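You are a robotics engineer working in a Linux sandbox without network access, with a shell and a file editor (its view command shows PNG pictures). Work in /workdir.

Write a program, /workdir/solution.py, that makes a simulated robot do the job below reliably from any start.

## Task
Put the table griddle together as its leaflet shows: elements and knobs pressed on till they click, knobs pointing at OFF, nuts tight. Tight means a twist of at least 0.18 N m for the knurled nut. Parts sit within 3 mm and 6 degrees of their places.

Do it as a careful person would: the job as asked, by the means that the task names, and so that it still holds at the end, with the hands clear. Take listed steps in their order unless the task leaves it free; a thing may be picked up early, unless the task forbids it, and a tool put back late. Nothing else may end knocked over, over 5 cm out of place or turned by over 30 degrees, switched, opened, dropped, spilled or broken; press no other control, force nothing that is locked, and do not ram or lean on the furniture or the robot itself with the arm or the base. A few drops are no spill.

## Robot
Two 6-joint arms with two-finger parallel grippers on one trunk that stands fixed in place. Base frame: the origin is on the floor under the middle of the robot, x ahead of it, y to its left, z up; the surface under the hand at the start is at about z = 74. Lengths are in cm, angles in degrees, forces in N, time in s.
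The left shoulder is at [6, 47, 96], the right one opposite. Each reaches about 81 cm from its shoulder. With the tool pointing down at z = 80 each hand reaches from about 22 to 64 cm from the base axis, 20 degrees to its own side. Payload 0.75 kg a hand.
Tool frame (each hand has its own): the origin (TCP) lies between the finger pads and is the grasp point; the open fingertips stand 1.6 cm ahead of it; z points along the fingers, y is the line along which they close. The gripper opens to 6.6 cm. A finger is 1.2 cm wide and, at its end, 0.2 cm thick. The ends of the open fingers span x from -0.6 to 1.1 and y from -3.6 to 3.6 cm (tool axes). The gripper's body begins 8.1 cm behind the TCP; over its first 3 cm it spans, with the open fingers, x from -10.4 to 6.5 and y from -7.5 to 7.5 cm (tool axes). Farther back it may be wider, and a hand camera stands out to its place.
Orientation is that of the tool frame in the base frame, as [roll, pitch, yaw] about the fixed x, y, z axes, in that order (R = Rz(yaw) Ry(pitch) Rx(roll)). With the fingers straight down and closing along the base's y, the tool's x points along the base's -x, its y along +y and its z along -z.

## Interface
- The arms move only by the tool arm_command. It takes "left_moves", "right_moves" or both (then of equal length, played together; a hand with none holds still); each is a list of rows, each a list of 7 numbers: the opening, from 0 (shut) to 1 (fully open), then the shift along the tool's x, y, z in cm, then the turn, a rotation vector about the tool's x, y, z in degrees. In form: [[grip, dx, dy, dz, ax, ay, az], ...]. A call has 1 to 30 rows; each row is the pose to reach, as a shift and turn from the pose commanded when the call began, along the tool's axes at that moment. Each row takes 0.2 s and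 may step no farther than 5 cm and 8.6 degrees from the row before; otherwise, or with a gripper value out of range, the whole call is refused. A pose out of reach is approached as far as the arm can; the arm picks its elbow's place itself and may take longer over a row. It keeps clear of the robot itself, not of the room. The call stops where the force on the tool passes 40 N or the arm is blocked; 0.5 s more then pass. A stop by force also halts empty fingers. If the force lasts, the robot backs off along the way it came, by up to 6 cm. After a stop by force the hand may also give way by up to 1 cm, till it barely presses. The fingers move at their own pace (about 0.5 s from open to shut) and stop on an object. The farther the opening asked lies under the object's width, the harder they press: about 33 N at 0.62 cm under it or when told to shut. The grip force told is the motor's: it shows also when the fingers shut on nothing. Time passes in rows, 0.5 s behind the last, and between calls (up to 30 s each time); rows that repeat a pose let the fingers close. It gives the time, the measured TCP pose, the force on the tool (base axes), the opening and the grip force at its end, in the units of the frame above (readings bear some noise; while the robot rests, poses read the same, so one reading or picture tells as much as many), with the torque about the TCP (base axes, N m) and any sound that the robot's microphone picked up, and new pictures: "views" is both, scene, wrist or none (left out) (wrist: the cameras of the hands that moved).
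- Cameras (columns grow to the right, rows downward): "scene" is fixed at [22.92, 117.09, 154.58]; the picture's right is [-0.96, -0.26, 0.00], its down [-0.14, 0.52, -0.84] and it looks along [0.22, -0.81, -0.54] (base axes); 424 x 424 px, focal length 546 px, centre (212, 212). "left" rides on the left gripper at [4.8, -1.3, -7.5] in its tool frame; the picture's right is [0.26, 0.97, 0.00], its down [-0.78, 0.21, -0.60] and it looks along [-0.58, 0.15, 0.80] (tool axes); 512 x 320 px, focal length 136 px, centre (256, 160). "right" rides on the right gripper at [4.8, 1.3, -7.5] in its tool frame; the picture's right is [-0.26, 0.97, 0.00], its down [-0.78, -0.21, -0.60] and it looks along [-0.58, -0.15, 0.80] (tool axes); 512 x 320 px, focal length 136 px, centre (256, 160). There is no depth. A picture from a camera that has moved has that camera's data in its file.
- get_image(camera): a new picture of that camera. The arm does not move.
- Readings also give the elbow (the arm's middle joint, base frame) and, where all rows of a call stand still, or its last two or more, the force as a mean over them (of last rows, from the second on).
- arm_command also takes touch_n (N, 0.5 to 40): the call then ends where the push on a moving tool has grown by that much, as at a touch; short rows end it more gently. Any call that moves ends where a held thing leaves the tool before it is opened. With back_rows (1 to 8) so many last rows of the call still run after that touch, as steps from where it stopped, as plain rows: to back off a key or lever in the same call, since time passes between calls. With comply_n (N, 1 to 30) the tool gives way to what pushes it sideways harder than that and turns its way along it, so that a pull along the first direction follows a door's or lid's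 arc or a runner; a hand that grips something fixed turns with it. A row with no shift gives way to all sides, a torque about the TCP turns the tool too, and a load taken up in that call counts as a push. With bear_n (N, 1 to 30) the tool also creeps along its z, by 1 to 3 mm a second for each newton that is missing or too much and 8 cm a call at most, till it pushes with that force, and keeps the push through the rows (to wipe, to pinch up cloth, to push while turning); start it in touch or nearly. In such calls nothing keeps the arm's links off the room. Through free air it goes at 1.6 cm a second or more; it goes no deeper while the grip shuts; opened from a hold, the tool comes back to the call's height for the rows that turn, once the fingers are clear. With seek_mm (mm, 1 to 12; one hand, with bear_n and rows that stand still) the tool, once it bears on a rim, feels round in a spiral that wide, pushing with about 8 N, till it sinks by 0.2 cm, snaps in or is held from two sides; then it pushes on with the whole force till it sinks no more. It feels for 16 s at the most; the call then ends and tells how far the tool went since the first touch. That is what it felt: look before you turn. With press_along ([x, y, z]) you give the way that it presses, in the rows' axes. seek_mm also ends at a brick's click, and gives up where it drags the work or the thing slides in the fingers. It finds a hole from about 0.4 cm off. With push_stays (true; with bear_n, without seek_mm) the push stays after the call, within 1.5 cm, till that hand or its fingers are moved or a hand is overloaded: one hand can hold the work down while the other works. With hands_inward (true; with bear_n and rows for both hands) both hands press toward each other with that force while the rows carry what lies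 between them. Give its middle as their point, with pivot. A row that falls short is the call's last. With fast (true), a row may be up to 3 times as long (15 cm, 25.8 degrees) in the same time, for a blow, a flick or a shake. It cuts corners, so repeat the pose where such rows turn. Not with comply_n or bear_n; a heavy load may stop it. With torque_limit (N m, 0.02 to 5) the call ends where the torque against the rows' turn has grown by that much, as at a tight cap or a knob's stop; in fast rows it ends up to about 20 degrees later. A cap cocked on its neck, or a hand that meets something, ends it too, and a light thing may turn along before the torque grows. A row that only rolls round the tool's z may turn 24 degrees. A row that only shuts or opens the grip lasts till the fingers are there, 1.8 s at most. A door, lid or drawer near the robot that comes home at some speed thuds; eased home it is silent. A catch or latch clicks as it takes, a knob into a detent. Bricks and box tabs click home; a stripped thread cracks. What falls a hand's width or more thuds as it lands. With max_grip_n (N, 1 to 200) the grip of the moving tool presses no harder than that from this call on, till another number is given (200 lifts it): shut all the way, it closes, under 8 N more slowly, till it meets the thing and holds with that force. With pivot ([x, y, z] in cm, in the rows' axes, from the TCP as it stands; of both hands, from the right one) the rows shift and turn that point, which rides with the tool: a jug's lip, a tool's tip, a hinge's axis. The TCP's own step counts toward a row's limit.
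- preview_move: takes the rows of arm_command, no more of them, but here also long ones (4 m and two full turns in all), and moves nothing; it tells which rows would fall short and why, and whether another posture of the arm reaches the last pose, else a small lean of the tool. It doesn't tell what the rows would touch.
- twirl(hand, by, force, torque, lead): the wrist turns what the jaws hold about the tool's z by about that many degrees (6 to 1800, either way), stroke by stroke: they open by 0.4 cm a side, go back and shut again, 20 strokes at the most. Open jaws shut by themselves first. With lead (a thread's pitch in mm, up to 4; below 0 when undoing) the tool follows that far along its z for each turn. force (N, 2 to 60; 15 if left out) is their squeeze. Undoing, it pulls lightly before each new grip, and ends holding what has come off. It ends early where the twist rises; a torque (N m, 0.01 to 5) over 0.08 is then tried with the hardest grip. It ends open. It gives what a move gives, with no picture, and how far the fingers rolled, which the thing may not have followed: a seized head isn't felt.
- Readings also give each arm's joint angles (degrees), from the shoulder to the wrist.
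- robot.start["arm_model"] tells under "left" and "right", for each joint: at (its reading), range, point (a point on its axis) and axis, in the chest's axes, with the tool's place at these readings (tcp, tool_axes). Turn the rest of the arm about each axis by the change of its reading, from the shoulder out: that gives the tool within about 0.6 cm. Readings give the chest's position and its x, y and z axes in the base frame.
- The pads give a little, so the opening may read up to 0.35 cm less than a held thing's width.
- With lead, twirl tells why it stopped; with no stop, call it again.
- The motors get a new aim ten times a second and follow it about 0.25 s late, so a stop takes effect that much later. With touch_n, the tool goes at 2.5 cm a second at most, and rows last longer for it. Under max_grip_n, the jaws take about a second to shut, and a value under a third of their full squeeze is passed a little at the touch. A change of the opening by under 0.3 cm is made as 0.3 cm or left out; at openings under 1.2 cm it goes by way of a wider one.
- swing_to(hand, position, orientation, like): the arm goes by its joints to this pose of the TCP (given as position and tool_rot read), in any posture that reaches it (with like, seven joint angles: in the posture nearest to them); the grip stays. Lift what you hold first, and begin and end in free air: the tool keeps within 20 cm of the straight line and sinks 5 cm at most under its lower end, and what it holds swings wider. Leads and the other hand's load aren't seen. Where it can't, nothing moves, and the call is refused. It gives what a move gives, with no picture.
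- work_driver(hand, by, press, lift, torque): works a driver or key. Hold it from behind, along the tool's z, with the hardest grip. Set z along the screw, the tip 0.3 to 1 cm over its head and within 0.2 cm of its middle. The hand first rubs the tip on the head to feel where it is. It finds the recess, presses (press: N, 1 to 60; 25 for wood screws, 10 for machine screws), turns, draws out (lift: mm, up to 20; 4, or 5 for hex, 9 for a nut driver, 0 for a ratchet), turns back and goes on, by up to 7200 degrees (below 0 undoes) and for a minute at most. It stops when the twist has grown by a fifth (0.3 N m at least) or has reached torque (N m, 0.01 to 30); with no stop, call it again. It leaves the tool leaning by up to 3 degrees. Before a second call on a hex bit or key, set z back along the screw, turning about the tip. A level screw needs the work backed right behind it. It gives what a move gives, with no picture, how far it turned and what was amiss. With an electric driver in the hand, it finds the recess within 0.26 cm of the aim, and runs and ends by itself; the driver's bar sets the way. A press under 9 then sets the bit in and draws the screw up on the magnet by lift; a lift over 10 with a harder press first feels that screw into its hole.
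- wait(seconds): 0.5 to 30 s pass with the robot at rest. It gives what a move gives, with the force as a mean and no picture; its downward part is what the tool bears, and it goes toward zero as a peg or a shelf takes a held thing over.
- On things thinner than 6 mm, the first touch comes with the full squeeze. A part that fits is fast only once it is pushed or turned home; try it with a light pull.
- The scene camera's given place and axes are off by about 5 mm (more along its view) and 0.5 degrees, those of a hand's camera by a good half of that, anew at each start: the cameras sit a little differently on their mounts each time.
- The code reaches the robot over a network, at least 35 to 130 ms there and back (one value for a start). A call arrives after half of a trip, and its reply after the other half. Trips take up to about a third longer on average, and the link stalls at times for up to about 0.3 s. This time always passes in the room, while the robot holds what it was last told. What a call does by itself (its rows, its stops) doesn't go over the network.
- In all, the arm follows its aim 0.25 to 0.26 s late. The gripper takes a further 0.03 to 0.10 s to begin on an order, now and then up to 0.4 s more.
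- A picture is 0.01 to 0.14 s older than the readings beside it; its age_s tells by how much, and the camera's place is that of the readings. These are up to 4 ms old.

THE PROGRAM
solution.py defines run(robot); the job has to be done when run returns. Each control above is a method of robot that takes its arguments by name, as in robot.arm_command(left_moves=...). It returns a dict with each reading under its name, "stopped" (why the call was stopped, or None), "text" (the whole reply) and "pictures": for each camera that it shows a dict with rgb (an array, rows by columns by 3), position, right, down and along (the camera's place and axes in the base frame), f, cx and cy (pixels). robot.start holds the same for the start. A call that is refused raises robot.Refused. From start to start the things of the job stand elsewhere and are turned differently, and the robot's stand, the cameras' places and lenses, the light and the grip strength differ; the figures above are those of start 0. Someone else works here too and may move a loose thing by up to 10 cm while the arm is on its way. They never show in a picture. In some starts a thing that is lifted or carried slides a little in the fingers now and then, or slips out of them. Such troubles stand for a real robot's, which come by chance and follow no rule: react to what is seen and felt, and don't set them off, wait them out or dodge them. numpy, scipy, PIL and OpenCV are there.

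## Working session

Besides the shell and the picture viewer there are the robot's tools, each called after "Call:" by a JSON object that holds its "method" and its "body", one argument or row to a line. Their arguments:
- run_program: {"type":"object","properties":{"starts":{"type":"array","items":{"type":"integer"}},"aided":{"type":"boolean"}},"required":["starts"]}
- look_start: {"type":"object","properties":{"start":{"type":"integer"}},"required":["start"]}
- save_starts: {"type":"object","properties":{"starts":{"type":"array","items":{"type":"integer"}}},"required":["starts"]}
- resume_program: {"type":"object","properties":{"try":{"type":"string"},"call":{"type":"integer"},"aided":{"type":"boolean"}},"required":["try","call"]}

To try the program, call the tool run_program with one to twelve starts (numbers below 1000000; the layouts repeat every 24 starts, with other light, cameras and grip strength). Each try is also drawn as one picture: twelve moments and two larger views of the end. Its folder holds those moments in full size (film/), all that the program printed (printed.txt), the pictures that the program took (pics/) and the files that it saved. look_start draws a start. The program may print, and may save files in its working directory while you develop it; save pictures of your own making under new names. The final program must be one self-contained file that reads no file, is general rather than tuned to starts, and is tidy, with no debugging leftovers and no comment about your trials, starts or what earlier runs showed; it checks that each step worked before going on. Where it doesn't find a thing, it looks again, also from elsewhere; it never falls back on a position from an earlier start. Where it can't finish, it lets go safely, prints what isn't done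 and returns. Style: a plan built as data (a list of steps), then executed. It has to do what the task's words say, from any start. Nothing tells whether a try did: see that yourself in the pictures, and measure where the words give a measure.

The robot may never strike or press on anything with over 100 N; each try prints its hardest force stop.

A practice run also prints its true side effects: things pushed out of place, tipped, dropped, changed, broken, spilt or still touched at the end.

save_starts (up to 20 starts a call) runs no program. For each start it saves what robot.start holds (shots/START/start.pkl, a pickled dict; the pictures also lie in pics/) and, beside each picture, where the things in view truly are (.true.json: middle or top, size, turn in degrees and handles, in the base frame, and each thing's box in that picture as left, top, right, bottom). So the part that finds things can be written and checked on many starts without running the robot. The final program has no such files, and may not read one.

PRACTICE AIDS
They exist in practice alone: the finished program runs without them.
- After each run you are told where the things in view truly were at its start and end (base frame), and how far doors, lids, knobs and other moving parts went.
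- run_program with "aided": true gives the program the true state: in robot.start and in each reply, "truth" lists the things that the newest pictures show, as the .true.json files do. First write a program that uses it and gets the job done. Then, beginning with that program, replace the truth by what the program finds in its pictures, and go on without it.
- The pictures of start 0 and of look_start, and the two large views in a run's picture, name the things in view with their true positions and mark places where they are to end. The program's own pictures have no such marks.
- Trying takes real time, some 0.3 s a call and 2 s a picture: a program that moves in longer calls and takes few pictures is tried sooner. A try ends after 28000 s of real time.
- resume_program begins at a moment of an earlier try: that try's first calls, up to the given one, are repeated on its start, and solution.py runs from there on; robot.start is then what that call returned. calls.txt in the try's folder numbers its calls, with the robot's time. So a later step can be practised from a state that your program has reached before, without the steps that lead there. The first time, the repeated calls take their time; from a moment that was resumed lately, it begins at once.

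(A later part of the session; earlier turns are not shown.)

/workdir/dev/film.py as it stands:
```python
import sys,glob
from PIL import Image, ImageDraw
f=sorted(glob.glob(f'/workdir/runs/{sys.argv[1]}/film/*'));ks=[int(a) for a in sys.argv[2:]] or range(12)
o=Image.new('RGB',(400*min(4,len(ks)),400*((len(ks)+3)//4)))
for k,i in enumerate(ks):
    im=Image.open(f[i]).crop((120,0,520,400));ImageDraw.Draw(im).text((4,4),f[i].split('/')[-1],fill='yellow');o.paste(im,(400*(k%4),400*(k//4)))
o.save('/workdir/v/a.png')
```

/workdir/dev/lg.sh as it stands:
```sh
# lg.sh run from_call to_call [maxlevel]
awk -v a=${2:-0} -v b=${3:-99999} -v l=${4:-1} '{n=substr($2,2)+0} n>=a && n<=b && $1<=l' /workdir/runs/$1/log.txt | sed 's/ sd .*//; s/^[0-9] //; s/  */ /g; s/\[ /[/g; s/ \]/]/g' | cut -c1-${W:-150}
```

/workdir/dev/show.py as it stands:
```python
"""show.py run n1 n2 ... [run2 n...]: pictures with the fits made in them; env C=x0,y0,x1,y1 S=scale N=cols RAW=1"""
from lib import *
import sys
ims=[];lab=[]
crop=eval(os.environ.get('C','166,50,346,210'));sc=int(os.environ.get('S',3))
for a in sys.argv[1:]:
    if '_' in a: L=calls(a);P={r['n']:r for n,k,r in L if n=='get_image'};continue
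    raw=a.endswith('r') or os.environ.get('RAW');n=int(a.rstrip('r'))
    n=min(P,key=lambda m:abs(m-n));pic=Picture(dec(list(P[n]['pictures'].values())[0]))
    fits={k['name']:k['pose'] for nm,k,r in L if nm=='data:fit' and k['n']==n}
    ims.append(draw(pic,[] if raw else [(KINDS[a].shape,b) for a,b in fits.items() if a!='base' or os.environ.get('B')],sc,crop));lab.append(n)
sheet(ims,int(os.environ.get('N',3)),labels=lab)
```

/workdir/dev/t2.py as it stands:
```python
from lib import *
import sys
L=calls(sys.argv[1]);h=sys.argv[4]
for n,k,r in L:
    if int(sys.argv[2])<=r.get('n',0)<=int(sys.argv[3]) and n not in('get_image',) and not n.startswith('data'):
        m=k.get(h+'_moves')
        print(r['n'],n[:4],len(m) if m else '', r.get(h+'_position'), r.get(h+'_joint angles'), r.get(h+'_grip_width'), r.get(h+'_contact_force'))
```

```bash
cd /workdir/dev/src; cat l_fitter.py m_plan.py
```

```text
NUT_TORQUE, NUT_LEAD = 0.28, 1.0
SEATED = spread(0.07, 0.07, 0.05, 0.5, 0.5, 0.8)


class Fitter(Handler):
    """Slides the base, and fits the parts to it."""

    def goal(self, name, seat, base_pose=None):
        base = self.world.base if base_pose is None else Thing("base", base_pose)
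        return Goal(self.arms, KINDS[name], base.pose @ seat, Relief([base] + self.world.fitted))

    def best_hold(self, arm, bites, poses):
        """The grip on the base that suits an arm best at all of some poses."""
        grips = Kind(None, bites=bites, lean=42).grips()
        costs = grip_costs(arm, poses, grips).sum(axis=0) + [grip.cost for grip in grips]
        tools = self.world.base.pose @ np.array([grip.pose for grip in grips])
        costs[self.world.relief().depth(tools, BODY_POINTS, 1.0) > -0.5] = np.inf
        note(2, "hold", arm.hand, costs.min(), carry(grips[costs.argmin()].pose, BITE), 180 - tilt_of(grips[costs.argmin()].pose))  #D
        return grips[costs.argmin()] if np.isfinite(costs.min()) else None

    def lay_hands(self, grips):
        """Brings the open hands to their grips on the base."""
        base = self.world.base
        for arm in self.arms:
            self.park(arm)
        for arm, grip in grips.items():
            arm.opening = grip.opening
        play_together({arm: arm.track(*self.route(arm, raised(base.pose @ grip.pose, 5), OPEN))
                       for arm, grip in grips.items()})
        for arm, grip in grips.items():
            self.measure(arm.picture(), base, ROUGH)
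            arm.approach(raised(base.pose @ grip.pose, 3))
            arm.approach(base.pose @ grip.pose, clear=2.5)

    def slide(self, arms, end, push, squeeze):
        """Slides the base. A hand pushes harder the farther it stays behind, and lifts if it bears down.

        Squeeze is the force with which it also presses away from its shoulder.
        """
        base = self.world.base
        start = flat_pose(*base.pose[:3, 3], yaw_of(base.pose))
        holds = [inverse(start) @ arm.pose for arm in arms]
        points = np.array([arm.pose[:3, 3] for arm in arms])
        ways = unit((carry(end @ inverse(start), points) - points) * LEVEL)
        outward = unit((points - [SHOULDERS[arm.hand] for arm in arms]) * LEVEL)
        forces = push * ways + squeeze * np.cross(ways, np.cross(outward, ways))
        path, pace, halts, errors = [start] + slide_path(start, end, 0.6), 1, 0, 0 * ways
        while halts < 12:
            path = path[pace:] or path[-1:]
            tracks = {}
            for arm, hold, force, error in zip(arms, holds, forces, errors):
                force[:2] /= max(1, abs(arm.lean(force)[0]) / WAIST_STRAIN, norm(force[:2]) / 20)
                aim = (arm.joints_at(path[0] @ hold) - arm.lags.mean(axis=0)
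                       + arm.lean(force + 14 * min(error[2] + 0.6, 0) * UP))
                aim[0] = np.clip(aim[0], arm.joints[0] - WAIST_STRAIN, arm.joints[0] + WAIST_STRAIN)
                tracks[arm] = np.linspace(arm.aim, np.clip(aim, JOINT_LOW, JOINT_HIGH), 5)[1:]
            play_together(tracks)
            errors = np.array([arm.error(path[0] @ hold, BITE)[:3] for arm, hold in zip(arms, holds)])
            lags, loads = (errors * ways).sum(axis=1, keepdims=True), np.array([arm.force for arm in arms])
            note(2, "slide", len(path), *[np.r_[e, f.round(1), arm.force.round()] for arm, e, f in zip(arms, errors, forces)])  #D
            self.world.put(base, shift(*-errors.mean(axis=0) * LEVEL) @ path[0])
            if len(path) == 1 and lags.max() < 0.6:
                break
            aside = (errors * LEVEL - lags * ways).mean(axis=0) * (len(arms) - 1)
            efforts = np.linalg.norm(loads, axis=1, keepdims=True)
            excess = np.maximum(efforts - 29, 0)
            pace = sum(lags.max() < lag and efforts.max() < effort for lag, effort in ((1.2, 32), (0.3, 20)))
            halts += pace == 0 or len(path) == 1
            forces = forces + (1.8 * lags + 0.25 * excess.sum() - 0.6 * excess) * ways + 1.8 * aside
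            forces[:, 2] = np.clip(forces[:, 2] + 0.3 * loads[:, 2], 0, 12)

    def leave_base(self, arms):
        """Takes the hands off the base and looks where it stands."""
        play_together({arm: np.linspace(arm.aim, arm.joints - arm.lags.mean(axis=0), 4)[1:] for arm in arms})
        for arm in arms:
            arm.opening = arm.width + 1.2
        play_together({arm: [arm.aim] * 2 for arm in arms})
        play_together({arm: arm.track(raised(arm.pose, 5), speed=6) for arm in arms})
        picture = arms[0].picture()
        for arm in arms:
            self.park(arm)
        if not self.shows(picture, self.world.base, ROUGH * 2):
            self.find_again(self.world.base)
        note(0, "base moved", self.world.base.pose[:3, 3], yaw_of(self.world.base.pose))  #D

    def holds_toward(self, bites, end):
        """The grips at some bites on the base that take it farthest toward a pose, and how far."""
        start = self.world.base.pose
        for farthest in slide_path(start, end, 1.0)[::-1]:
            grips = {arm: self.best_hold(arm, bites[arm], [start, farthest]) for arm in bites}
            if all(grips.values()):
                return grips, farthest
        return {}, start

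    def move_base(self, bites, end, take_hold, push, squeeze):
        """Lays hands on the base and slides it as far toward a pose as they reach, if they do at all."""
        grips, farthest = self.holds_toward(bites, end)
        if not grips:
            return False
        try:
            self.lay_hands(grips)
            take_hold()
            self.slide(list(bites), farthest, push, squeeze)
        except Trouble as trouble:
            print("Trying again:", trouble)
            note(0, "TROUBLE", trouble)  #D
        self.leave_base(list(bites))
        return True

    def base_is_at(self, pose, tolerance):
        error = to_twist(inverse(pose) @ self.world.base.pose)
        return norm(error[:2]) + abs(error[5]) * RAD * 10 < tolerance

    def clear_lane(self, end, then, seats):
        """Moves aside what lies in the base's way to a pose, keeping a later pose free too."""
        world = self.world
        ghosts = [Thing("base", pose) for pose in slide_path(world.base.pose, end) + [then]]
        ranks = {thing: sum(other.pose[1, 3] < thing.pose[1, 3] for other in world.loose(thing.name))
                 for thing in world.things}

        def next_in_the_way():
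            options = []
            for thing in in_the_way(world, end):
                own = [seat.pose for seat in seats if seat.name == thing.name]
                own.sort(key=lambda pose: (end @ pose)[1, 3])
                if thing.name == "pin block":
                    goal = Goal(self.arms, thing.kind, thing.pose if thing.home is None else thing.home, Relief([]))
                elif own and thing.kind.fixing != "slot":
                    goal = self.goal(thing.name, own[ranks[thing]], end)
                else:
                    raise Impasse(f"the {thing.name} is in the base's way")
                options.append((thing, choose_hop(self.arms, world, thing, goal, ghosts)))
                if options[-1][1].cost < HOP_COST + 6:
                    break
            note(1, "clear", [(t.name, round(float(c.cost), 1)) for t, c in options])  #D
            thing, choice = min(options, key=lambda option: option[1].cost, default=(None, None))
            if thing and not choice.arm:
                raise Impasse(f"the {thing.name} can't be moved out of the base's way")
            return thing, choice

        for _ in range(len(world.things)):
            if not in_the_way(world, end):
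                self.review(end[:3, 3])
            if not in_the_way(world, end):
                return
            self.persist(lambda thing, choice: not thing or self.hop(thing, choice), next_in_the_way)
        raise Impasse("the base's way does not get clear")

    def draw_to(self, end, then, seats):
        """Clears a lane, and draws the base to a pose by its side walls."""
        base = self.world.base
        wall = 13.35 * np.sign(base.pose[1, 0])

        def take_hold():
            for arm in self.arms:
                arm.grip(0)
                if abs(arm.width - 1.5) > 0.5:
                    raise Trouble("the fingers missed the base's wall")

        if not np.allclose(end, base.pose):
            self.clear_lane(end, then, seats)
            if base.home is None:
                base.home = base.pose
        for _ in range(5):
            if self.base_is_at(end, 1.6):
                return
            self.move_base({arm: [(wall * arm.side, y, 4.75, 90, 1.5, 0) for y in (-1.2, 0.3, 4.2)]
                            for arm in self.arms}, end, take_hold, 6.5, 0.0)
        raise Impasse("the base did not slide to its place")

    def work_pose(self, stages):
        """Where the base has to stand for the first stage, as a rehearsal shows, and where for the last."""
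        self.world.settle()
        for end, then in itertools.islice(work_poses(self.arms, self.world, stages), 2 + 2 * len(stages)):
            with suppress(Impasse):
                Rehearsal(self).go_through(end, then, stages)
                return end, then
        raise Impasse("there is no place for the base at which the arms reach all of it")

    def draw_base(self, stages):
        self.draw_to(*self.work_pose(stages), sum(stages, []))

    def push_base(self, arms, edge, end, push, squeeze):
        """Pushes the base by the corners of its near edge (1) or far edge (-1), each hand on its own side."""
        base = self.world.base
        facing = np.sign(base.pose[1, 0])

        def take_hold():
            play_together({arm: arm.track(shift(*base.pose[:3, :3] @ (arm.side, edge, 0) * -0.6 * facing) @ arm.pose,
                                          speed=2) for arm in arms})

        near = set(in_the_way(self.world, base.pose))
        ends = [pose for pose in slide_path(base.pose, end, 1.0) if near >= set(in_the_way(self.world, pose))]
        bites = {arm: [(14.4 * arm.side * facing, 10.15 * edge * facing, 3.8, 45 * arm.side * edge, 1.7, 0)]
                 for arm in arms}
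        return bool(ends) and self.move_base(bites, ends[-1], take_hold, push, squeeze)

    def return_base(self):
        """Pushes the base back, steering it so that both hands share the load.

        Where it stands askew, the end that is ahead is first drawn level with the other.
        """
        base = self.world.base
        facing = np.sign(base.pose[1, 0])
        for attempt in range(0 if base.home is None else 6):
            way = (base.home - base.pose)[:3, 3] * LEVEL
            now, then = (yaw_of(pose) - 90 * facing for pose in (base.pose, base.home))
            bearing, most = np.arctan2(way[1], way[0]) / RAD, 18 - 3 * attempt
            swing = then + np.clip(bearing - then, -24, 24) / 2 - now
            course = turn(z=np.clip(bearing, now + swing / 2 - most, now + swing / 2 + most))[:3, 0]
            if way @ course < 2.5:
                return
            arm, askew = self.arms[int(now > 0)], abs(now) > 12 and swing * np.sign(now) < -8 and way[0] > 6
            pivot = shift(-12 * arm.side * facing)
            level = base.pose @ pivot @ turn(z=3 * np.sign(now) - now) @ inverse(pivot)
            if not (askew and attempt % 2 == 0 and self.push_base([arm], -1, level, 9.0, 0.0)):
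                self.push_base(self.arms, 1, shift(*course * (way @ course)) @ base.pose @ turn(z=swing), 9.0, 3.0)

    def return_block(self):
        """Takes the pin block back to where it stood, or just short of the base."""
        block = self.world.named("pin block")[0]
        if block.home is not None:
            relief, outline = self.world.relief(block), block.kind.shape.samples[:, :3]
            steps = sorted(itertools.product(range(-3, 4), repeat=2), key=norm)
            spots = [shift(*step) @ block.home for step in steps if norm(step) < 3.3]
            spots = [spot for margin in (2.0, 1.0) for spot in spots if relief.depth(spot, outline, margin) < 0.05
                     and self.world.in_work_area(spot[:3, 3], 1.0)]
            if not spots:
                raise Impasse("the pin block's place is not free")
            self.bring([block], lambda: Goal(self.arms, block.kind, spots[0], relief, [0]),
                       lambda arm, twin: self.set_down(arm, spots[0] @ twin))

    def line_up(self, arm, seat, doubt):
        """Looks at the base and the load; returns the tool's pose with the load on its seat."""
        picture = arm.picture()
        self.measure_load(arm, picture)
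        self.measure(picture, self.world.base, doubt)
        goal = self.world.base.pose @ seat @ inverse(arm.held)
        if arm.margin(goal) < -1:
            raise Trouble(f"the {arm.load.name} is held so that its seat is out of reach")
        return goal

    def feel_in(self, arm, seat):
        """Sets the load on its seat's mouth again and again, in a spiral, until it goes in."""
        kind, drift = arm.load.kind, np.zeros(3)
        height = max(kind.entry, DECK - seat[2, 3]) + 2
        self.travel(arm, raised(self.world.base.pose @ seat, height) @ inverse(arm.held))
        goal = self.line_up(arm, seat, ROUGH * 0.5)
        for attempt in range(20):
            point = arm.held[:3, 3]
            if attempt % 5 == 0:
                arm.approach(raised(goal, kind.entry + 0.5), point, 0.3)
                goal = self.line_up(arm, seat, FINE)
            radius = 0.9 * kind.play * np.sqrt(attempt)
            offset = radius * np.array([np.cos(2.4 * attempt), np.sin(2.4 * attempt), 0])
            arm.approach(shift(*(offset + drift)) @ raised(goal, kind.entry), point, 0.3, 0.95)
            error = -arm.error(goal, point)
            enough = min(max(kind.bed - 0.02 * attempt, 0.33 - 0.006 * attempt),
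                         kind.entry - kind.drop(inverse(arm.held)) - 0.1)
            note(1, "peck", attempt, "offset", offset[:2], "at", error, "sunk", kind.entry - error[2], "of", enough)  #D
            if arm.clicked or kind.entry - error[2] > enough and norm(error[:2]) < 0.22 + radius:
                return goal
            drift += 0.4 * (offset - error[:3]) * LEVEL
        raise Trouble(f"the {arm.load.name} did not go in")

    def slot_in(self, arm, seat):
        """Lowers a sheet corner first, weaving to find the groove, and slides it to the groove's end.

        Where it misses the groove, the rim turns it level; then the other corner has its turn.
        """
        entry, half = arm.load.kind.entry, arm.load.kind.shape.samples[:, 0].max()
        self.travel(arm, raised(self.world.base.pose @ seat, entry + 2) @ inverse(arm.held))
        goal = self.line_up(arm, seat, ROUGH * 0.5)
        along, across, _ = (self.world.base.pose @ seat)[:3, :3].T
        pivot = shift(*carry(goal, BITE))
        tilted = {end: pivot @ turn(*end * across / half / RAD) @ inverse(pivot) @ goal for end in (-1, 1)}
        first = max(tilted, key=lambda end: arm.margin(tilted[end]))
        for attempt in range(8):
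            end, pose = (-first, goal) if attempt % 2 else (first, tilted[first])
            dip = 1 - end * carry(inverse(arm.held), BITE)[0] / half
            lead, weave = end * along * (1 + 0.12 * attempt), across * (0.3 + 0.04 * attempt) * (-1) ** (attempt // 2)
            arm.approach(shift(*-lead) @ raised(pose, entry + dip), clear=0.5, beyond=0.15)
            arm.play(arm.aims_for([
                arm.joints + arm.steps(arm.held[:3, 3], weave * np.sin(8 * part) * min(2 - 1.4 * part, 1) - part * UP)
                for part in np.linspace(0, dip + 0.25, 31)[1:]]))
            note(1, "weave", attempt, -arm.error(goal, BITE)[:3] @ np.c_[along * end, across, UP], arm.force)  #D
            arm.move(*(shift(*part * lead) @ raised(pose, entry - 0.35) for part in (-0.8, 1.2)), speed=1.2)
            note(1, "slid", attempt, -arm.error(goal, BITE)[:3] @ np.c_[along * end, across, UP], arm.force)  #D
            arm.move(shift(*0.6 * lead) @ raised(pose, entry - 0.9), raised(pose, -0.25), speed=1.2)
            note(1, "slot", attempt, -arm.error(goal, BITE)[:3] @ np.c_[along * end, across, UP], arm.force)  #D
            if -arm.error(goal, BITE)[2] < 0.35 + 0.08 * attempt:
                arm.bear(6)
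                arm.sway(2)
                note(1, "slot end", -arm.error(goal, BITE)[:3] @ np.c_[along * end, across, UP], arm.force)  #D
                arm.held = inverse(arm.pose) @ self.world.base.pose @ seat
                return
        raise Trouble(f"the {arm.load.name} did not go in")

    def sink(self, arm, goal):
        """Lowers the load from its seat's mouth to the bottom, and sways it so that it settles."""
        kind, axes = arm.load.kind, arm.load.pose[:3, :3]
        point, drop = arm.held[:3, 3], kind.drop(inverse(arm.held))
        left = max(-arm.error(goal, point)[2] - drop, 0)
        arm.ramp(arm.steps(point, -(left + 0.1) * UP), 2 + int(left / 0.25))
        if kind.rub:
            arm.rub(axes @ kind.rub)
            note(1, "rub", -arm.error(goal, point), arm.force)  #D
            arm.bear(6)
        if kind.snug:
            steps = arm.lean(axes @ kind.snug)
            arm.ramp(steps, 3)
            arm.sway(3)
            note(1, "snug", -arm.error(goal, point), arm.force)  #D
            arm.ramp(-steps, 2)
        for force in (3, 3.5, 5):
            if force > 3:
                arm.bear(3 + force)
            arm.sway(force)
            left = -arm.error(goal, point)[2] - drop
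            note(1, "sink", force, -arm.error(goal, point), "drop", drop, arm.force)  #D
            if left < 0.2:
                return
        if left > 0.45:
            raise Trouble(f"the {arm.load.name} sticks above its seat")

    def press(self, arm, goal, forces=(10, 16, 21, 25)):
        """Presses straight down, harder and harder until it clicks."""
        with suppress(Trouble):
            for force in forces:
                if not arm.clicked:
                    arm.bear(force)
                    note(1, "press", force, -arm.error(goal, BITE)[:3], arm.force)  #D

    def pat(self, arm, thing, seat):
        """Presses a part home with the fingertips: until it clicks, or swaying until it lies flat."""
        base, grips = self.world.base, Kind(None, bites=thing.kind.pats).grips()
        costs = grip_costs(arm, [base.pose @ seat], grips)[0] + [
            grip.cost + norm(to_twist(inverse(arm.pose) @ thing.pose @ grip.pose)[3:]) / 200 for grip in grips]
        grip = grips[costs.argmin()]
        self.travel(arm, raised(base.pose @ seat @ grip.pose, 3), grip.width)
        self.shows(arm.picture(), base, FINE * 4)
        goal = base.pose @ seat @ grip.pose
        arm.approach(raised(goal, 0.4), clear=0.5, beyond=0.6)
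        if thing.kind.fixing == "click":
            self.press(arm, goal, (12, 20, 25, 29, 32, 35))
        else:
            for force in (2.5, 3.5, 5, 6, 7):
                arm.bear(3 + force)
                arm.sway(force)
                note(1, "pat", force, -arm.error(goal, BITE), arm.force)  #D
                if -arm.error(goal, BITE)[2] < 0.05 * force:
                    break
        self.let_go(arm, 0)
        if thing.kind.fixing == "click" and not arm.clicked:
            raise Trouble(f"the {thing.name} did not click")

    def wind_back(self, arm, hold, roll):
        """Opens the fingers around the nut, and rolls the wrist back for a stroke."""
        base = self.world.base
        arm.grip(4.0)
        if norm(arm.error(base.pose @ hold, UP)[:3] * (1, 1, 1.4)) > 0.43 or not arm.aim_known:
            self.let_go(arm, 0)
            arm.fix_aim()
            arm.move(raised(base.pose @ hold, 2.5))
            self.measure(arm.picture(), base, ROUGH * 0.5)
            arm.arrive(base.pose @ hold, 1.5)
            arm.relax()
        arm.ramp(ROLL * (roll - arm.aim[5]), 14)

    def spin(self, arm, hold):
        """Runs the nut down by one long stroke in a light grip; returns whether it ran freely."""
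        self.wind_back(arm, hold, -155)
        arm.grip(2.2)
        with suppress(Trouble):
            arm.ramp(ROLL * 310, 20, torque_limit=NUT_TORQUE / 2)
        note(1, "spin", -arm.error(self.world.base.pose @ hold, UP)[:3], arm.width, arm.joints[5], (arm.aim - arm.joints)[5])  #D
        return arm.aim_known

    def tighten(self, arm, hold):
        """Turns the nut in a hard grip; returns whether it took the full twist and hardly moved."""
        self.wind_back(arm, hold, -60)
        reply = self.robot.twirl(hand=arm.hand, by=90, force=60, torque=NUT_TORQUE, lead=NUT_LEAD)
        arm.read(reply)
        arm.lose_aim()
        arm.opening = arm.width
        note(1, "twirl", -arm.error(self.world.base.pose @ hold, UP)[:3], arm.width, reply["fingers rolled"], reply["stopped"])  #D
        return "torque" in (reply["stopped"] or "") and reply["fingers rolled"] < 45

    def screw(self, arm, goal):
        """Spins the nut down and tightens it, with the fingertips well above the base's wall."""
        hold = inverse(self.world.base.pose) @ raised(goal, 0.18)
        arm.relax()
        arm.load.pose, arm.load = arm.pose @ arm.held, None
        for stroke in range(16):
            with suppress(Trouble):
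                if (not self.spin(arm, hold) and stroke > 3 or stroke > 7) and self.tighten(arm, hold):
                    return
        raise Impasse("the nut does not get tight")

    def check(self, arm, thing, seat):
        """Looks whether a part that was let go sits on its seat; in doubt, from more sides."""
        base, kind, gains = self.world.base, thing.kind, []
        points = kind.shape.samples[:, :3] * (1 if kind.period else UP)
        arm.grip(OPEN)
        for roll in (None, 0, 80, -80):
            picture = arm.picture() if roll is None else self.view(arm, thing.middle, 15, roll)
            if picture is None or not self.shows(picture, base, FINE * 9):
                continue
            if not roll or not gains:
                offset, doubt, gains = np.eye(4), ASTRAY, []
            seated = self.world.fit(picture, thing, SEATED, base.pose @ seat)
            astray = self.world.fit(picture, thing, doubt, base.pose @ seat @ offset)
            offset, doubt = inverse(base.pose @ seat) @ picture.pose @ astray.pose, astray.covariance + SEATED
            thing.pose = base.pose @ seat @ offset
            gains.append(astray.quality - seated.quality)
            gaps = carry(offset, points) - points
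            gaps[:, 2] *= np.where(gaps[:, 2] > 0, 0.6, 0.4)
            near = np.linalg.norm(gaps, axis=1).max() < kind.leeway + 0.05 * min(thing.refits, 2)
            middle = points.mean(axis=0)  #D
            note(0, "CHECK", thing.name, "seated", seated.quality, "astray", astray.quality, "share", seated.share, carry(offset, middle) - middle, to_twist(offset)[3:], near)  #D
            keep("fit", n=picture.n, name=thing.name, pose=astray.pose)  #D
            if seated.quality > kind.sure - 0.12 and (near or len(gains) > bool(kind.rub) and np.mean(gains) < 0.03):
                thing.pose, thing.seat = base.pose @ seat, seat
                return
        thing.refits += 1
        raise (Trouble if kind.fixing in ("lay", "slot") else Impasse)(f"the {thing.name} does not sit right")

    def fit(self, name, seat):
        """Fits one more part of a kind."""
        def finish(arm, twin):
            thing = arm.load
            if thing.kind.fixing == "slot":
                self.slot_in(arm, seat @ twin)
            else:
                fasten = {"lay": self.sink, "click": self.press, "screw": self.screw}[thing.kind.fixing]
                fasten(arm, self.feel_in(arm, seat @ twin))
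            self.let_go(arm, 0.6)
            if thing.kind.pats and not arm.clicked:
                self.pat(arm, thing, seat @ twin)
            self.check(arm, thing, seat @ twin)
        self.bring(self.world.loose(name), lambda: self.goal(name, seat), finish)


class Rehearsal(Fitter):
    """Goes through steps on a copy of the world without moving, to see whether they can be done."""

    def __init__(self, fitter):
        self.arms, self.world = fitter.arms, deepcopy(fitter.world)

    def go_through(self, end, then, stages):
        _quiet.append(1)  #D
        try:  #D
            self._go(end, then, stages)  #D
        except Impasse as impasse:  #D
            _quiet.pop(); note(0, "REHEARSAL fails:", impasse); raise  #D
        _quiet.pop()  #D
    def _go(self, end, then, stages):  #D
        self.draw_to(end, then, sum(stages, []))
        for seat in stages[0]:
            self.fit(seat.name, seat.pose)
        if stages[1:]:
            self.work_pose(stages[1:])

    def review(self, point):
        """Nothing has been moved in a rehearsal."""

    def move_base(self, bites, end, *_):
        self.world.put(self.world.base, self.holds_toward(bites, end)[1])

    def hop(self, thing, choice):
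        thing.home, thing.pose = thing.pose, choice.spot
        return True

    def fit(self, name, seat):
        goal = self.goal(name, seat)
        for _ in range(4):
            thing, choice = self.choose(self.world.loose(name), goal)
            if choice.spot is None:
                thing.pose, thing.seat = self.world.base.pose @ seat, seat
                return
            self.hop(thing, choice)
        raise Impasse(f"the {name} does not get to its seat")
# --------------------------------------------------------------------------------------
# The plan: the leaflet's steps in their order, each part with its seat in the base's frame.
# --------------------------------------------------------------------------------------


def make_plan(base):
    """The steps of the job. Between its stages the base may be drawn to where room has come free."""
    left, right = sides = np.sign(base.pose[1, 0]) * np.array([1, -1])
    stages = [
        [Seat("ceramic rest", shift(side * BAY, -1.59, FLOOR)) for side in sides]
        + [Seat("heating element", shift(right * BAY, 5.155, SOCKET))],
        [Seat("heating element", shift(left * BAY, 5.155, SOCKET))],
        [Seat("ribbed plate", shift(-6.33, MIDDLE, LEDGE)), Seat("flat plate", shift(6.33, MIDDLE, LEDGE))]
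        + [Seat("lock pin", shift(side * 6.32, 7.56, 4.1)) for side in sides]
        + [Seat("side handle", shift(side * STUD, MIDDLE, BRACKET)) for side in sides]
        + [Seat("knurled nut", shift(side * STUD, MIDDLE, DECK)) for side in sides]
        + [Seat("short guard", flat_pose(side * 13.355, MIDDLE, GROOVE, 90)) for side in sides]
        + [Seat("long guard", shift(0, 9.105, GROOVE)), Seat("grease cup", shift(9.99, -7.045, WELL))]
        + [Seat("knob", shift(x, y, 5.95)) for x, y in SPINDLES]]
    plan = []
    for k, seats in enumerate(stages):
        plan.append(("draw the base within reach", Fitter.draw_base, (stages[k:],)))
        plan += [(f"fit a {seat.name}", Fitter.fit, (seat.name, seat.pose)) for seat in seats]
    return plan + [("push the base back", Fitter.return_base, ()),
                   ("put the pin block back", Fitter.return_block, ())]


def run(robot):
    robot = Rec(robot)  #D
    if "RESUME" in globals(): Fitter.__init__ = Fitter.survey = lambda *a: None  #D
    fitter = Fitter(robot)
    plan = [("the whole job", None, ())]
    fitter, done = resume(robot, RESUME) if "RESUME" in globals() else (fitter, 1)  #D
    try:
        fitter.survey()
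        plan = make_plan(fitter.world.base)
        del plan[:done - 1]  #D
        while plan:
            checkpoint(fitter, 25 - len(plan))  #D
            if 25 - len(plan) == globals().get("LAST"): return  #D
            _, action, arguments = plan[0]
            action(fitter, *arguments)
            plan.pop(0)
        note(0, "== all done, cpu", _time.process_time())  #D
    except (Trouble, robot.Refused) as trouble:
        print(f"Stopped, because {trouble}. Not done:", "; ".join(step[0] for step in plan))
        note(0, "STOPPED", trouble)  #D
        with suppress(Trouble, robot.Refused):
            fitter.empty_hands()
    for arm in fitter.arms:
        with suppress(Trouble, robot.Refused):
            if arm.load:
                fitter.let_go(arm)
            fitter.park(arm)
```

```bash
cd /workdir/dev; W=200 sh lg.sh 034_start75 1030 1215 2 | head -150
```

```text
[1030 1980s] measure base q 0.85 share 0.03 surprise 1.02 [-0.09 0.02 -0.18 0.14 -0.14 0.12]
[1034 1990s] slide 21 [0.01 0.08 0.04 -7.2 -5.4 0. 15. 10. -7.]
[1035 1992s] slide 19 [-0.15 0.29 -0.04 -7.1 -5.3 0. 16. 10. 2.]
[1036 1993s] slide 17 [-0.36 0.37 -0.14 -7.1 -5.2 0.4 21. 14. -0.]
[1037 1994s] slide 16 [-0.37 0.58 -0.2 -7.2 -5.3 0.3 18. 11. -0.]
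[1038 1996s] slide 15 [-0.54 0.56 -0.24 -7.1 -5.3 0.3 22. 12. -0.]
[1039 1997s] slide 14 [-0.69 0.53 -0.25 -7.2 -5.4 0.2 20. 12. 0.]
[1040 1998s] slide 13 [-0.63 0.81 -0.27 -7.6 -5.6 0.2 22. 13. 0.]
[1041 2000s] slide 12 [-0.77 0.8 -0.3 -7.6 -5.7 0.4 22. 12. -0.]
[1042 2001s] slide 11 [-0.78 0.92 -0.33 -7.8 -5.8 0.3 22. 11. 2.]
[1043 2003s] slide 10 [-0.83 0.99 -0.31 -8. -5.9 0.8 20. 11. 5.]
[1044 2004s] slide 9 [-0.87 1.14 -0.36 -8.1 -6. 2.2 23. 11. -0.]
[1045 2006s] slide 8 [-0.91 1.2 -0.36 -8.1 -6. 2.1 23. 11. -2.]
[1046 2007s] slide 7 [-1.01 1.24 -0.39 -8.1 -6. 1.3 22. 10. 0.]
[1047 2008s] slide 6 [-0.89 1.36 -0.36 -8.2 -6.1 1.4 21. 9. 0.]
[1048 2010s] slide 5 [-0.96 1.4 -0.38 -8.1 -6. 1.5 22. 9. -0.]
[1049 2011s] slide 4 [-1.02 1.38 -0.39 -8. -5.9 1.4 19. 8. 1.]
[1050 2013s] slide 3 [-1.14 1.34 -0.38 -8. -5.9 1.7 22. 10. 1.]
[1051 2014s] slide 2 [-1.12 1.49 -0.43 -8.2 -6.1 1.9 20. 8. 2.]
[1052 2016s] slide 1 [-1.24 1.48 -0.44 -8.2 -6.1 2.3 22. 7. 0.]
[1057 2023s] measure base q 0.81 share 0.06 surprise 0.76 [-0.28 0.24 0.01 -0.26 -0.01 3.66]
[1057 2023s] base moved [34.84 -12.15 74.01] 96.66
[1057 2023s] hold left inf [14.4 10.15 4.64] 42.0
[1057 2023s] hold right 0.14 [-14.4 10.15 4.41] 6.0
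[1057 2023s] hold left inf [14.4 10.15 4.64] 42.0
[1057 2023s] hold right 0.14 [-14.4 10.15 4.41] 6.0
[1057 2023s] hold left inf [14.4 10.15 4.64] 42.0
[1057 2023s] hold right 0.14 [-14.4 10.15 4.41] 6.0
[1057 2023s] hold left inf [14.4 10.15 4.64] 42.0
[1057 2023s] hold right 0.14 [-14.4 10.15 4.41] 6.0
[1057 2023s] hold left inf [14.4 10.15 4.64] 42.0
[1057 2023s] hold right 0.14 [-14.4 10.15 4.41] 6.0
[1057 2023s] hold left inf [14.4 10.15 4.64] 42.0
[1057 2023s] hold right 0.14 [-14.4 10.15 4.41] 6.0
[1057 2023s] hold left inf [14.4 10.15 4.64] 42.0
[1057 2023s] hold right 0.14 [-14.4 10.15 4.41] 6.0
[1057 2023s] hold left inf [14.4 10.15 4.64] 42.0
[1057 2023s] hold right 0.14 [-14.4 10.15 4.41] 6.0
[1057 2023s] hold left inf [14.4 10.15 4.64] 42.0
[1057 2023s] hold right 0.14 [-14.4 10.15 4.41] 6.0
[1057 2023s] hold left inf [14.4 10.15 4.64] 42.0
[1057 2023s] hold right 0.13 [-14.4 10.15 4.41] 6.0
[1057 2023s] hold left 7.61 [14.4 10.15 4.52] 18.0
[1057 2023s] hold right 0.14 [-14.4 10.15 4.41] 6.0
[1060 2032s] measure base q 0.0 share 0.0 surprise 0.0 [0. 0. -0. 0. 0. 0.]
[1060 2032s] TROUBLE the base is not seen where it should be
[1067 2048s] measure base q 0.0 share 0.0 surprise 0.0 [0. 0. -0. 0. 0. 0.]
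[1068 2048s] base 0.42 [41.28 -39.64 73.34] -4.52
[1070 2053s] base 0.83 [34.82 -12.33 74.15] 96.82
[1075 2062s] measure base q 0.87 share 0.08 surprise 0.42 [-0.05 -0.01 0.13 0.23 -0.02 -0.1]
[1075 2062s] measure base q 0.85 share 0.09 surprise 0.16 [0.17 -0.01 -0.02 -0.01 0.01 -0.08]
[1075 2062s] base moved [34.83 -12.2 73.98] 96.63
[1075 2062s] hold left inf [14.4 10.15 4.64] 42.0
[1075 2062s] hold right 0.14 [-14.4 10.15 4.41] 6.0
[1075 2062s] hold left inf [14.4 10.15 4.64] 42.0
[1075 2062s] hold right 0.14 [-14.4 10.15 4.41] 6.0
[1075 2062s] hold left inf [14.4 10.15 4.64] 42.0
[1075 2062s] hold right 0.14 [-14.4 10.15 4.41] 6.0
[1075 2062s] hold left inf [14.4 10.15 4.64] 42.0
[1075 2062s] hold right 0.14 [-14.4 10.15 4.41] 6.0
[1075 2062s] hold left inf [14.4 10.15 4.64] 42.0
[1075 2062s] hold right 0.14 [-14.4 10.15 4.41] 6.0
[1075 2062s] hold left inf [14.4 10.15 4.64] 42.0
[1075 2062s] hold right 0.14 [-14.4 10.15 4.41] 6.0
[1075 2062s] hold left inf [14.4 10.15 4.64] 42.0
[1075 2062s] hold right 0.14 [-14.4 10.15 4.41] 6.0
[1075 2062s] hold left inf [14.4 10.15 4.64] 42.0
[1075 2062s] hold right 0.13 [-14.4 10.15 4.41] 6.0
[1075 2062s] hold left inf [14.4 10.15 4.64] 42.0
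[1075 2062s] hold right 0.13 [-14.4 10.15 4.41] 6.0
[1075 2062s] hold left inf [14.4 10.15 4.64] 42.0
[1075 2062s] hold right 0.13 [-14.4 10.15 4.41] 6.0
[1075 2062s] hold left 7.36 [14.4 10.15 4.52] 18.0
[1075 2062s] hold right 0.13 [-14.4 10.15 4.41] 6.0
[1079 2074s] measure base q 0.0 share 0.0 surprise 0.0 [-0. 0. -0. 0. 0. 0.]
[1079 2074s] TROUBLE the base is not seen where it should be
[1086 2090s] measure base q 0.0 share 0.0 surprise 0.0 [0. 0. 0. 0. 0. 0.]
[1087 2090s] base 0.43 [41.14 -39.75 73.65] -4.59
[1089 2095s] base 0.82 [34.84 -12.35 74.14] 96.87
[1094 2104s] measure base q 0.58 share 0.05 surprise 2.58 [-1.49 0.3 -0.8 0.1 -0.34 -0.2]
[1094 2104s] measure base q 0.51 share 0.27 surprise 1.37 [1.62 -0.21 -0.01 0.17 0.03 -0.1]
[1094 2104s] base moved [34.74 -12.24 73.99] 96.58
[1094 2104s] hold left inf [14.4 10.15 4.64] 42.0
[1094 2104s] hold right 0.14 [-14.4 10.15 4.41] 6.0
[1094 2104s] hold left inf [14.4 10.15 4.64] 42.0
[1094 2104s] hold right 0.14 [-14.4 10.15 4.41] 6.0
[1094 2104s] hold left inf [14.4 10.15 4.64] 42.0
[1094 2104s] hold right 0.14 [-14.4 10.15 4.41] 6.0
[1094 2104s] hold left inf [14.4 10.15 4.64] 42.0
[1094 2104s] hold right 0.14 [-14.4 10.15 4.41] 6.0
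[1094 2104s] hold left inf [14.4 10.15 4.64] 42.0
[1094 2104s] hold right 0.14 [-14.4 10.15 4.41] 6.0
[1094 2104s] hold left inf [14.4 10.15 4.64] 42.0
[1094 2104s] hold right 0.14 [-14.4 10.15 4.41] 6.0
[1094 2104s] hold left inf [14.4 10.15 4.64] 42.0
[1094 2104s] hold right 0.14 [-14.4 10.15 4.41] 6.0
[1094 2104s] hold left inf [14.4 10.15 4.64] 42.0
[1094 2104s] hold right 0.14 [-14.4 10.15 4.41] 6.0
[1094 2104s] hold left inf [14.4 10.15 4.64] 42.0
[1094 2104s] hold right 0.13 [-14.4 10.15 4.41] 6.0
[1094 2104s] hold left inf [14.4 10.15 4.64] 42.0
[1094 2104s] hold right 0.13 [-14.4 10.15 4.41] 6.0
[1094 2104s] hold left 7.61 [14.4 10.15 4.52] 18.0
[1094 2104s] hold right 0.13 [-14.4 10.15 4.41] 6.0
[1098 2116s] measure base q 0.0 share 0.0 surprise 0.0 [0. 0. -0. 0. 0. 0.]
[1098 2116s] TROUBLE the base is not seen where it should be
[1105 2132s] measure base q 0.0 share 0.0 surprise 0.0 [0. 0. -0. 0. 0. 0.]
[1106 2132s] base 0.38 [37.13 -39.7 74.29] -4.79
[1108 2137s] base 0.79 [34.84 -12.39 74.16] 96.98
[1113 2146s] measure base q 0.64 share 0.08 surprise 2.19 [-0.06 0.38 0.06 -1.79 0.03 2.32]
[1113 2146s] measure base q 0.66 share 0.09 surprise 0.92 [0.2 -0.4 -0.02 -0.66 0.09 -2.64]
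[1113 2146s] base moved [34.83 -12.23 73.98] 96.66
[1113 2146s] hold left inf [14.4 10.15 4.64] 42.0
[1113 2146s] hold right 0.15 [-14.4 10.15 4.41] 6.0
[1113 2146s] hold left inf [14.4 10.15 4.64] 42.0
[1113 2146s] hold right 0.15 [-14.4 10.15 4.41] 6.0
[1113 2146s] hold left inf [14.4 10.15 4.64] 42.0
[1113 2146s] hold right 0.14 [-14.4 10.15 4.41] 6.0
[1113 2146s] hold left inf [14.4 10.15 4.64] 42.0
[1113 2146s] hold right 0.14 [-14.4 10.15 4.41] 6.0
[1113 2146s] hold left inf [14.4 10.15 4.64] 42.0
[1113 2146s] hold right 0.14 [-14.4 10.15 4.41] 6.0
[1113 2146s] hold left inf [14.4 10.15 4.64] 42.0
[1113 2146s] hold right 0.14 [-14.4 10.15 4.41] 6.0
[1113 2146s] hold left inf [14.4 10.15 4.64] 42.0
[1113 2146s] hold right 0.14 [-14.4 10.15 4.41] 6.0
[1113 2146s] hold left inf [14.4 10.15 4.64] 42.0
[1113 2146s] hold right 0.14 [-14.4 10.15 4.41] 6.0
[1113 2146s] hold left inf [14.4 10.15 4.64] 42.0
[1113 2146s] hold right 0.14 [-14.4 10.15 4.41] 6.0
[1113 2146s] hold left inf [14.4 10.15 4.64] 42.0
[1113 2146s] hold right 0.14 [-14.4 10.15 4.41] 6.0
[1113 2146s] hold left inf [14.4 10.15 4.64] 42.0
[1113 2146s] hold right 0.14 [-14.4 10.15 4.41] 6.0
[1113 2146s] hold left 6.49 [14.4 10.15 4.52] 18.0
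[1113 2146s] hold right 0.14 [-14.4 10.15 4.41] 6.0
[1116 2154s] measure base q 0.81 share 0.06 surprise 1.11 [-0.32 0.06 0.18 0. 0.12 -0.06]
[1119 2161s] measure base q 0.74 share 0.04 surprise 0.59 [0.2 0.05 -0.05 0.16 -0.06 0.04]
[1123 2171s] slide 18 [0.47 0.04 -0.04 9.3 -2. 0. -16. 14. 4.] [0.24 -0. 0.01 8.8 2.7 0. -20. -9. 6.]
[1124 2173s] slide 17 [0.37 0.3 -0.33 10.1 -1.9 1.3 -18. 16. 2.] [0.03 -0.08 -0.22 9.2 2.8 1.8 -20. -12. 7.]
[1125 2174s] slide 16 [0.55 0.45 -0.57 10.8 -1.7 2. -20. 18. 2.] [0.1 -0.12 -0.32 9.2 2.9 3.9 -22. -13. 10.]
[1126 2176s] slide 15 [0.3 0.54 -0.82 11.9 -1.3 2.7 -20. 15. 4.] [-0.24 -0.26 -0.5 9.3 3.2 7. -16. -11. 3.]
[1127 2177s] slide 14 [0.26 0.74 -0.89 12.5 -1. 3.8 -20. 14. 5.] [-0.54 -0.21 -0.53 8.8 3.4 7.9 -15. -11. 4.]
[1128 2179s] slide 13 [0.42 0.77 -0.95 13. -0.4 5.3 -23. 13. 6.] [-0.4 -0.19 -0.61 7.8 3.8 9. -18. -12. 7.]
[1129 2180s] slide 12 [0.68 0.84 -1.05 13.8 0.2 7. -22. 16. 5.] [-0.17 -0.22 -0.68 7. 4.2 11.2 -19. -13. 12.]
[1130 2182s] slide 11 [1.03 0.86 -1.09 14.6 0.8 8.6 -24. 18. 7.] [0.17 -0.21 -0.7 6.6 4.7 12. -22. -16. 10.]
[1131 2183s] slide 10 [-0.11 0.41 -1.11 14.4 1.3 10.7 -18. 10. 3.] [-0.54 -0.67 -0.79 7.2 5.2 12. -14. -9. 0.]
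[1132 2184s] slide 9 [0.24 0.46 -1.16 14.3 1.1 11.5 -21. 15. 2.] [-0.16 -0.63 -0.79 6.1 4.9 12. -20. -12. 15.]
[1133 2186s] slide 8 [0.5 0.55 -1.28 14.7 1. 12. -22. 15. 6.] [0.21 -0.58 -0.83 5.7 4.7 12. -21. -14. 13.]
[1134 2187s] slide 7 [0.92 0.71 -1.33 14.7 0.9 12. -28. 23. 9.] [0.69 -0.5 -0.82 6. 4.7 12. -28. -16. 22.]
```

```bash
cd /workdir/dev; W=200 sh lg.sh 034_start75 860 900 2 | head -60
```

```text
[860 1614s] slid 0 [0.79 0.04 0.93] [6.2 12. -3.6]
[861 1616s] slot 0 [-0.01 0.14 0.15] [-2.8 -5. 3.9]
[863 1621s] slot end [0.05 0.11 0.04] [-0.1 -2.7 6.9]
[868 1626s] measure base q 0.8 share 0.32 surprise 0.49 [0.21 -0.04 -0.03 -0.05 0.05 0.04]
[868 1626s] CHECK short guard seated 0.82 astray 0.83 share 0.69 [-0.03 -0.03 0.35] [-0.51 0.23 -0.16] True
[868 1626s] == step 17 cpu 116.9
[868 1626s] choose 0.0 [(0.0, 'right')]
[868 1626s] pick short guard right [47.74 -48.92 74.6] lean 0.0 skew 0 [-2.01 27.43 102.53 -2.65 50.72 -0.56]
[870 1631s] measure short guard q 0.7 share 0.69 surprise 1.31 [-0.11 -0.05 0.21 0.25 0.09 -0.12]
[872 1634s] measure short guard q 0.67 share 0.69 surprise 1.78 [-0.02 0.02 0.12 0.57 0.09 0.06]
[875 1643s] gripped 0.22 of 0.27 [-0.12 -0.06 -0.04 -0.17 -0.18 0.04]
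[876 1645s] SAID arm_command stopped in row 7 (right hand): the held thing left the tool; the commanded pose is now the measured one []
[876 1645s] TROUBLE the arm stopped (stopped in row 7 (right hand): the held thing left the tool; the commanded pose is now the measured one)
[885 1658s] candidates rack [(0.59, 40.0, -46.7), (0.36, 42.8, -50.9)]
[885 1658s] FOUND rack [40.03 -46.68 74.11] 0.07
[885 1658s] choose 0.0 [(0.3, 'right')]
[885 1658s] pick short guard right [47.28 -48.92 74.6] lean 12.0 skew 0 [-2.23 33.67 91.89 -2.26 67.11 -0.4]
[887 1663s] measure short guard q 0.73 share 0.68 surprise 1.18 [0.37 0.14 0.17 0.19 0.03 0.27]
[889 1665s] measure short guard q 0.71 share 0.69 surprise 0.7 [-0.03 -0.04 0.06 0.06 0.02 0.25]
[891 1671s] gripped 0.22 of 0.27 [0.01 -0.04 0.05 0.02 0.24 0.11]
[893 1673s] measure short guard q 0.86 share 0.44 surprise 0.35 [-0.04 -0.01 0. -0.02 0.11 0.01]
[895 1678s] measure short guard q 0.83 share 0.44 surprise 1.1 [0.05 0.01 0.05 0.1 -0.54 0.06]
[895 1678s] measure base q 0.88 share 0.14 surprise 0.56 [0.02 0.1 0.06 0. -0.06 -0.07]
[897 1689s] weave 0 [-0.89 -0.04 0.98] [-2.3 -0.8 0.3]
[898 1692s] slid 0 [0.94 -0.07 1.3] [8.7 5.9 -2.4]
[899 1695s] slot 0 [-0.02 0.02 0.05] [-2.2 -0.7 4.9]
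```

```bash
cd /workdir/dev; W=200 sh lg.sh 034_start75 1134 1215 1 | grep -v hold | head -40; python t2.py 034_start75 1057 1061 left | cut -c1-250; N=2 python show.py 034_start75 1060 1116; python film.py 034_start75 11; cp /workdir/v/a.png /workdir/v/b.png; N=2 python show.py 034_start75 1060 1116
```

```text
[1138 2193s] SAID arm_command stopped in row 4 (right hand): the force on the tool passed its limit at 40 N (the readings are from after the stop); the commanded pose is now the measured one []
[1138 2193s] TROUBLE the arm stopped (stopped in row 4 (right hand): the force on the tool passed its limit at 40 N (the readings are from after the stop); the commanded pose is now the measured one)
[1144 2205s] base moved [39.8 -12.04 74.19] 97.64
[1182 2269s] SAID arm_command stopped in row 3 (left hand): the held thing left the tool; the commanded pose is now the measured one []
[1188 2281s] base moved [54.16 -10.79 74.07] 91.14
[1188 2281s] == step 24 cpu 145.39
[1188 2281s] choose 0.04 [(0.2, 'right')]
[1188 2281s] pick pin block right [60.12 -41.72 74.] lean 6.0 skew 0 [6. 48.85 71.16 -1.92 54.71 -7.93]
[1196 2296s] gripped 2.7 of 2.76 [-0.18 -0. -0.13 0.17 -0.22 -0.05]
[1198 2298s] set down pin block [30.61 -16.53 74.] 0.11
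[1205 2311s] landed [0.09 0. 0.11]
[1210 2316s] == all done, cpu 146.86
1057 arm_  [30.7, 48.16, 98.77] [-0.7, -21.4, 0.0, 125.7, -2.6, 72.7, -4.0] 6.59 [-0.5, 0.4, -0.3]
1058 arm_ 30 [23.25, 3.17, 87.69] [66.1, 37.9, 0.0, 69.6, 5.7, 86.1, -144.3] 2.99 [-3.4, 6.8, -0.6]
1059 arm_ 5 [22.93, 0.21, 84.28] [67.8, 46.8, 0.0, 60.1, 5.6, 87.5, -155.0] 2.99 [1.7, -0.7, 2.5]
1061 arm_ 3 [22.92, 0.29, 84.21] [67.8, 46.8, 0.0, 60.2, 5.6, 87.6, -155.0] 2.99 [-1.7, 3.8, -0.3]
```

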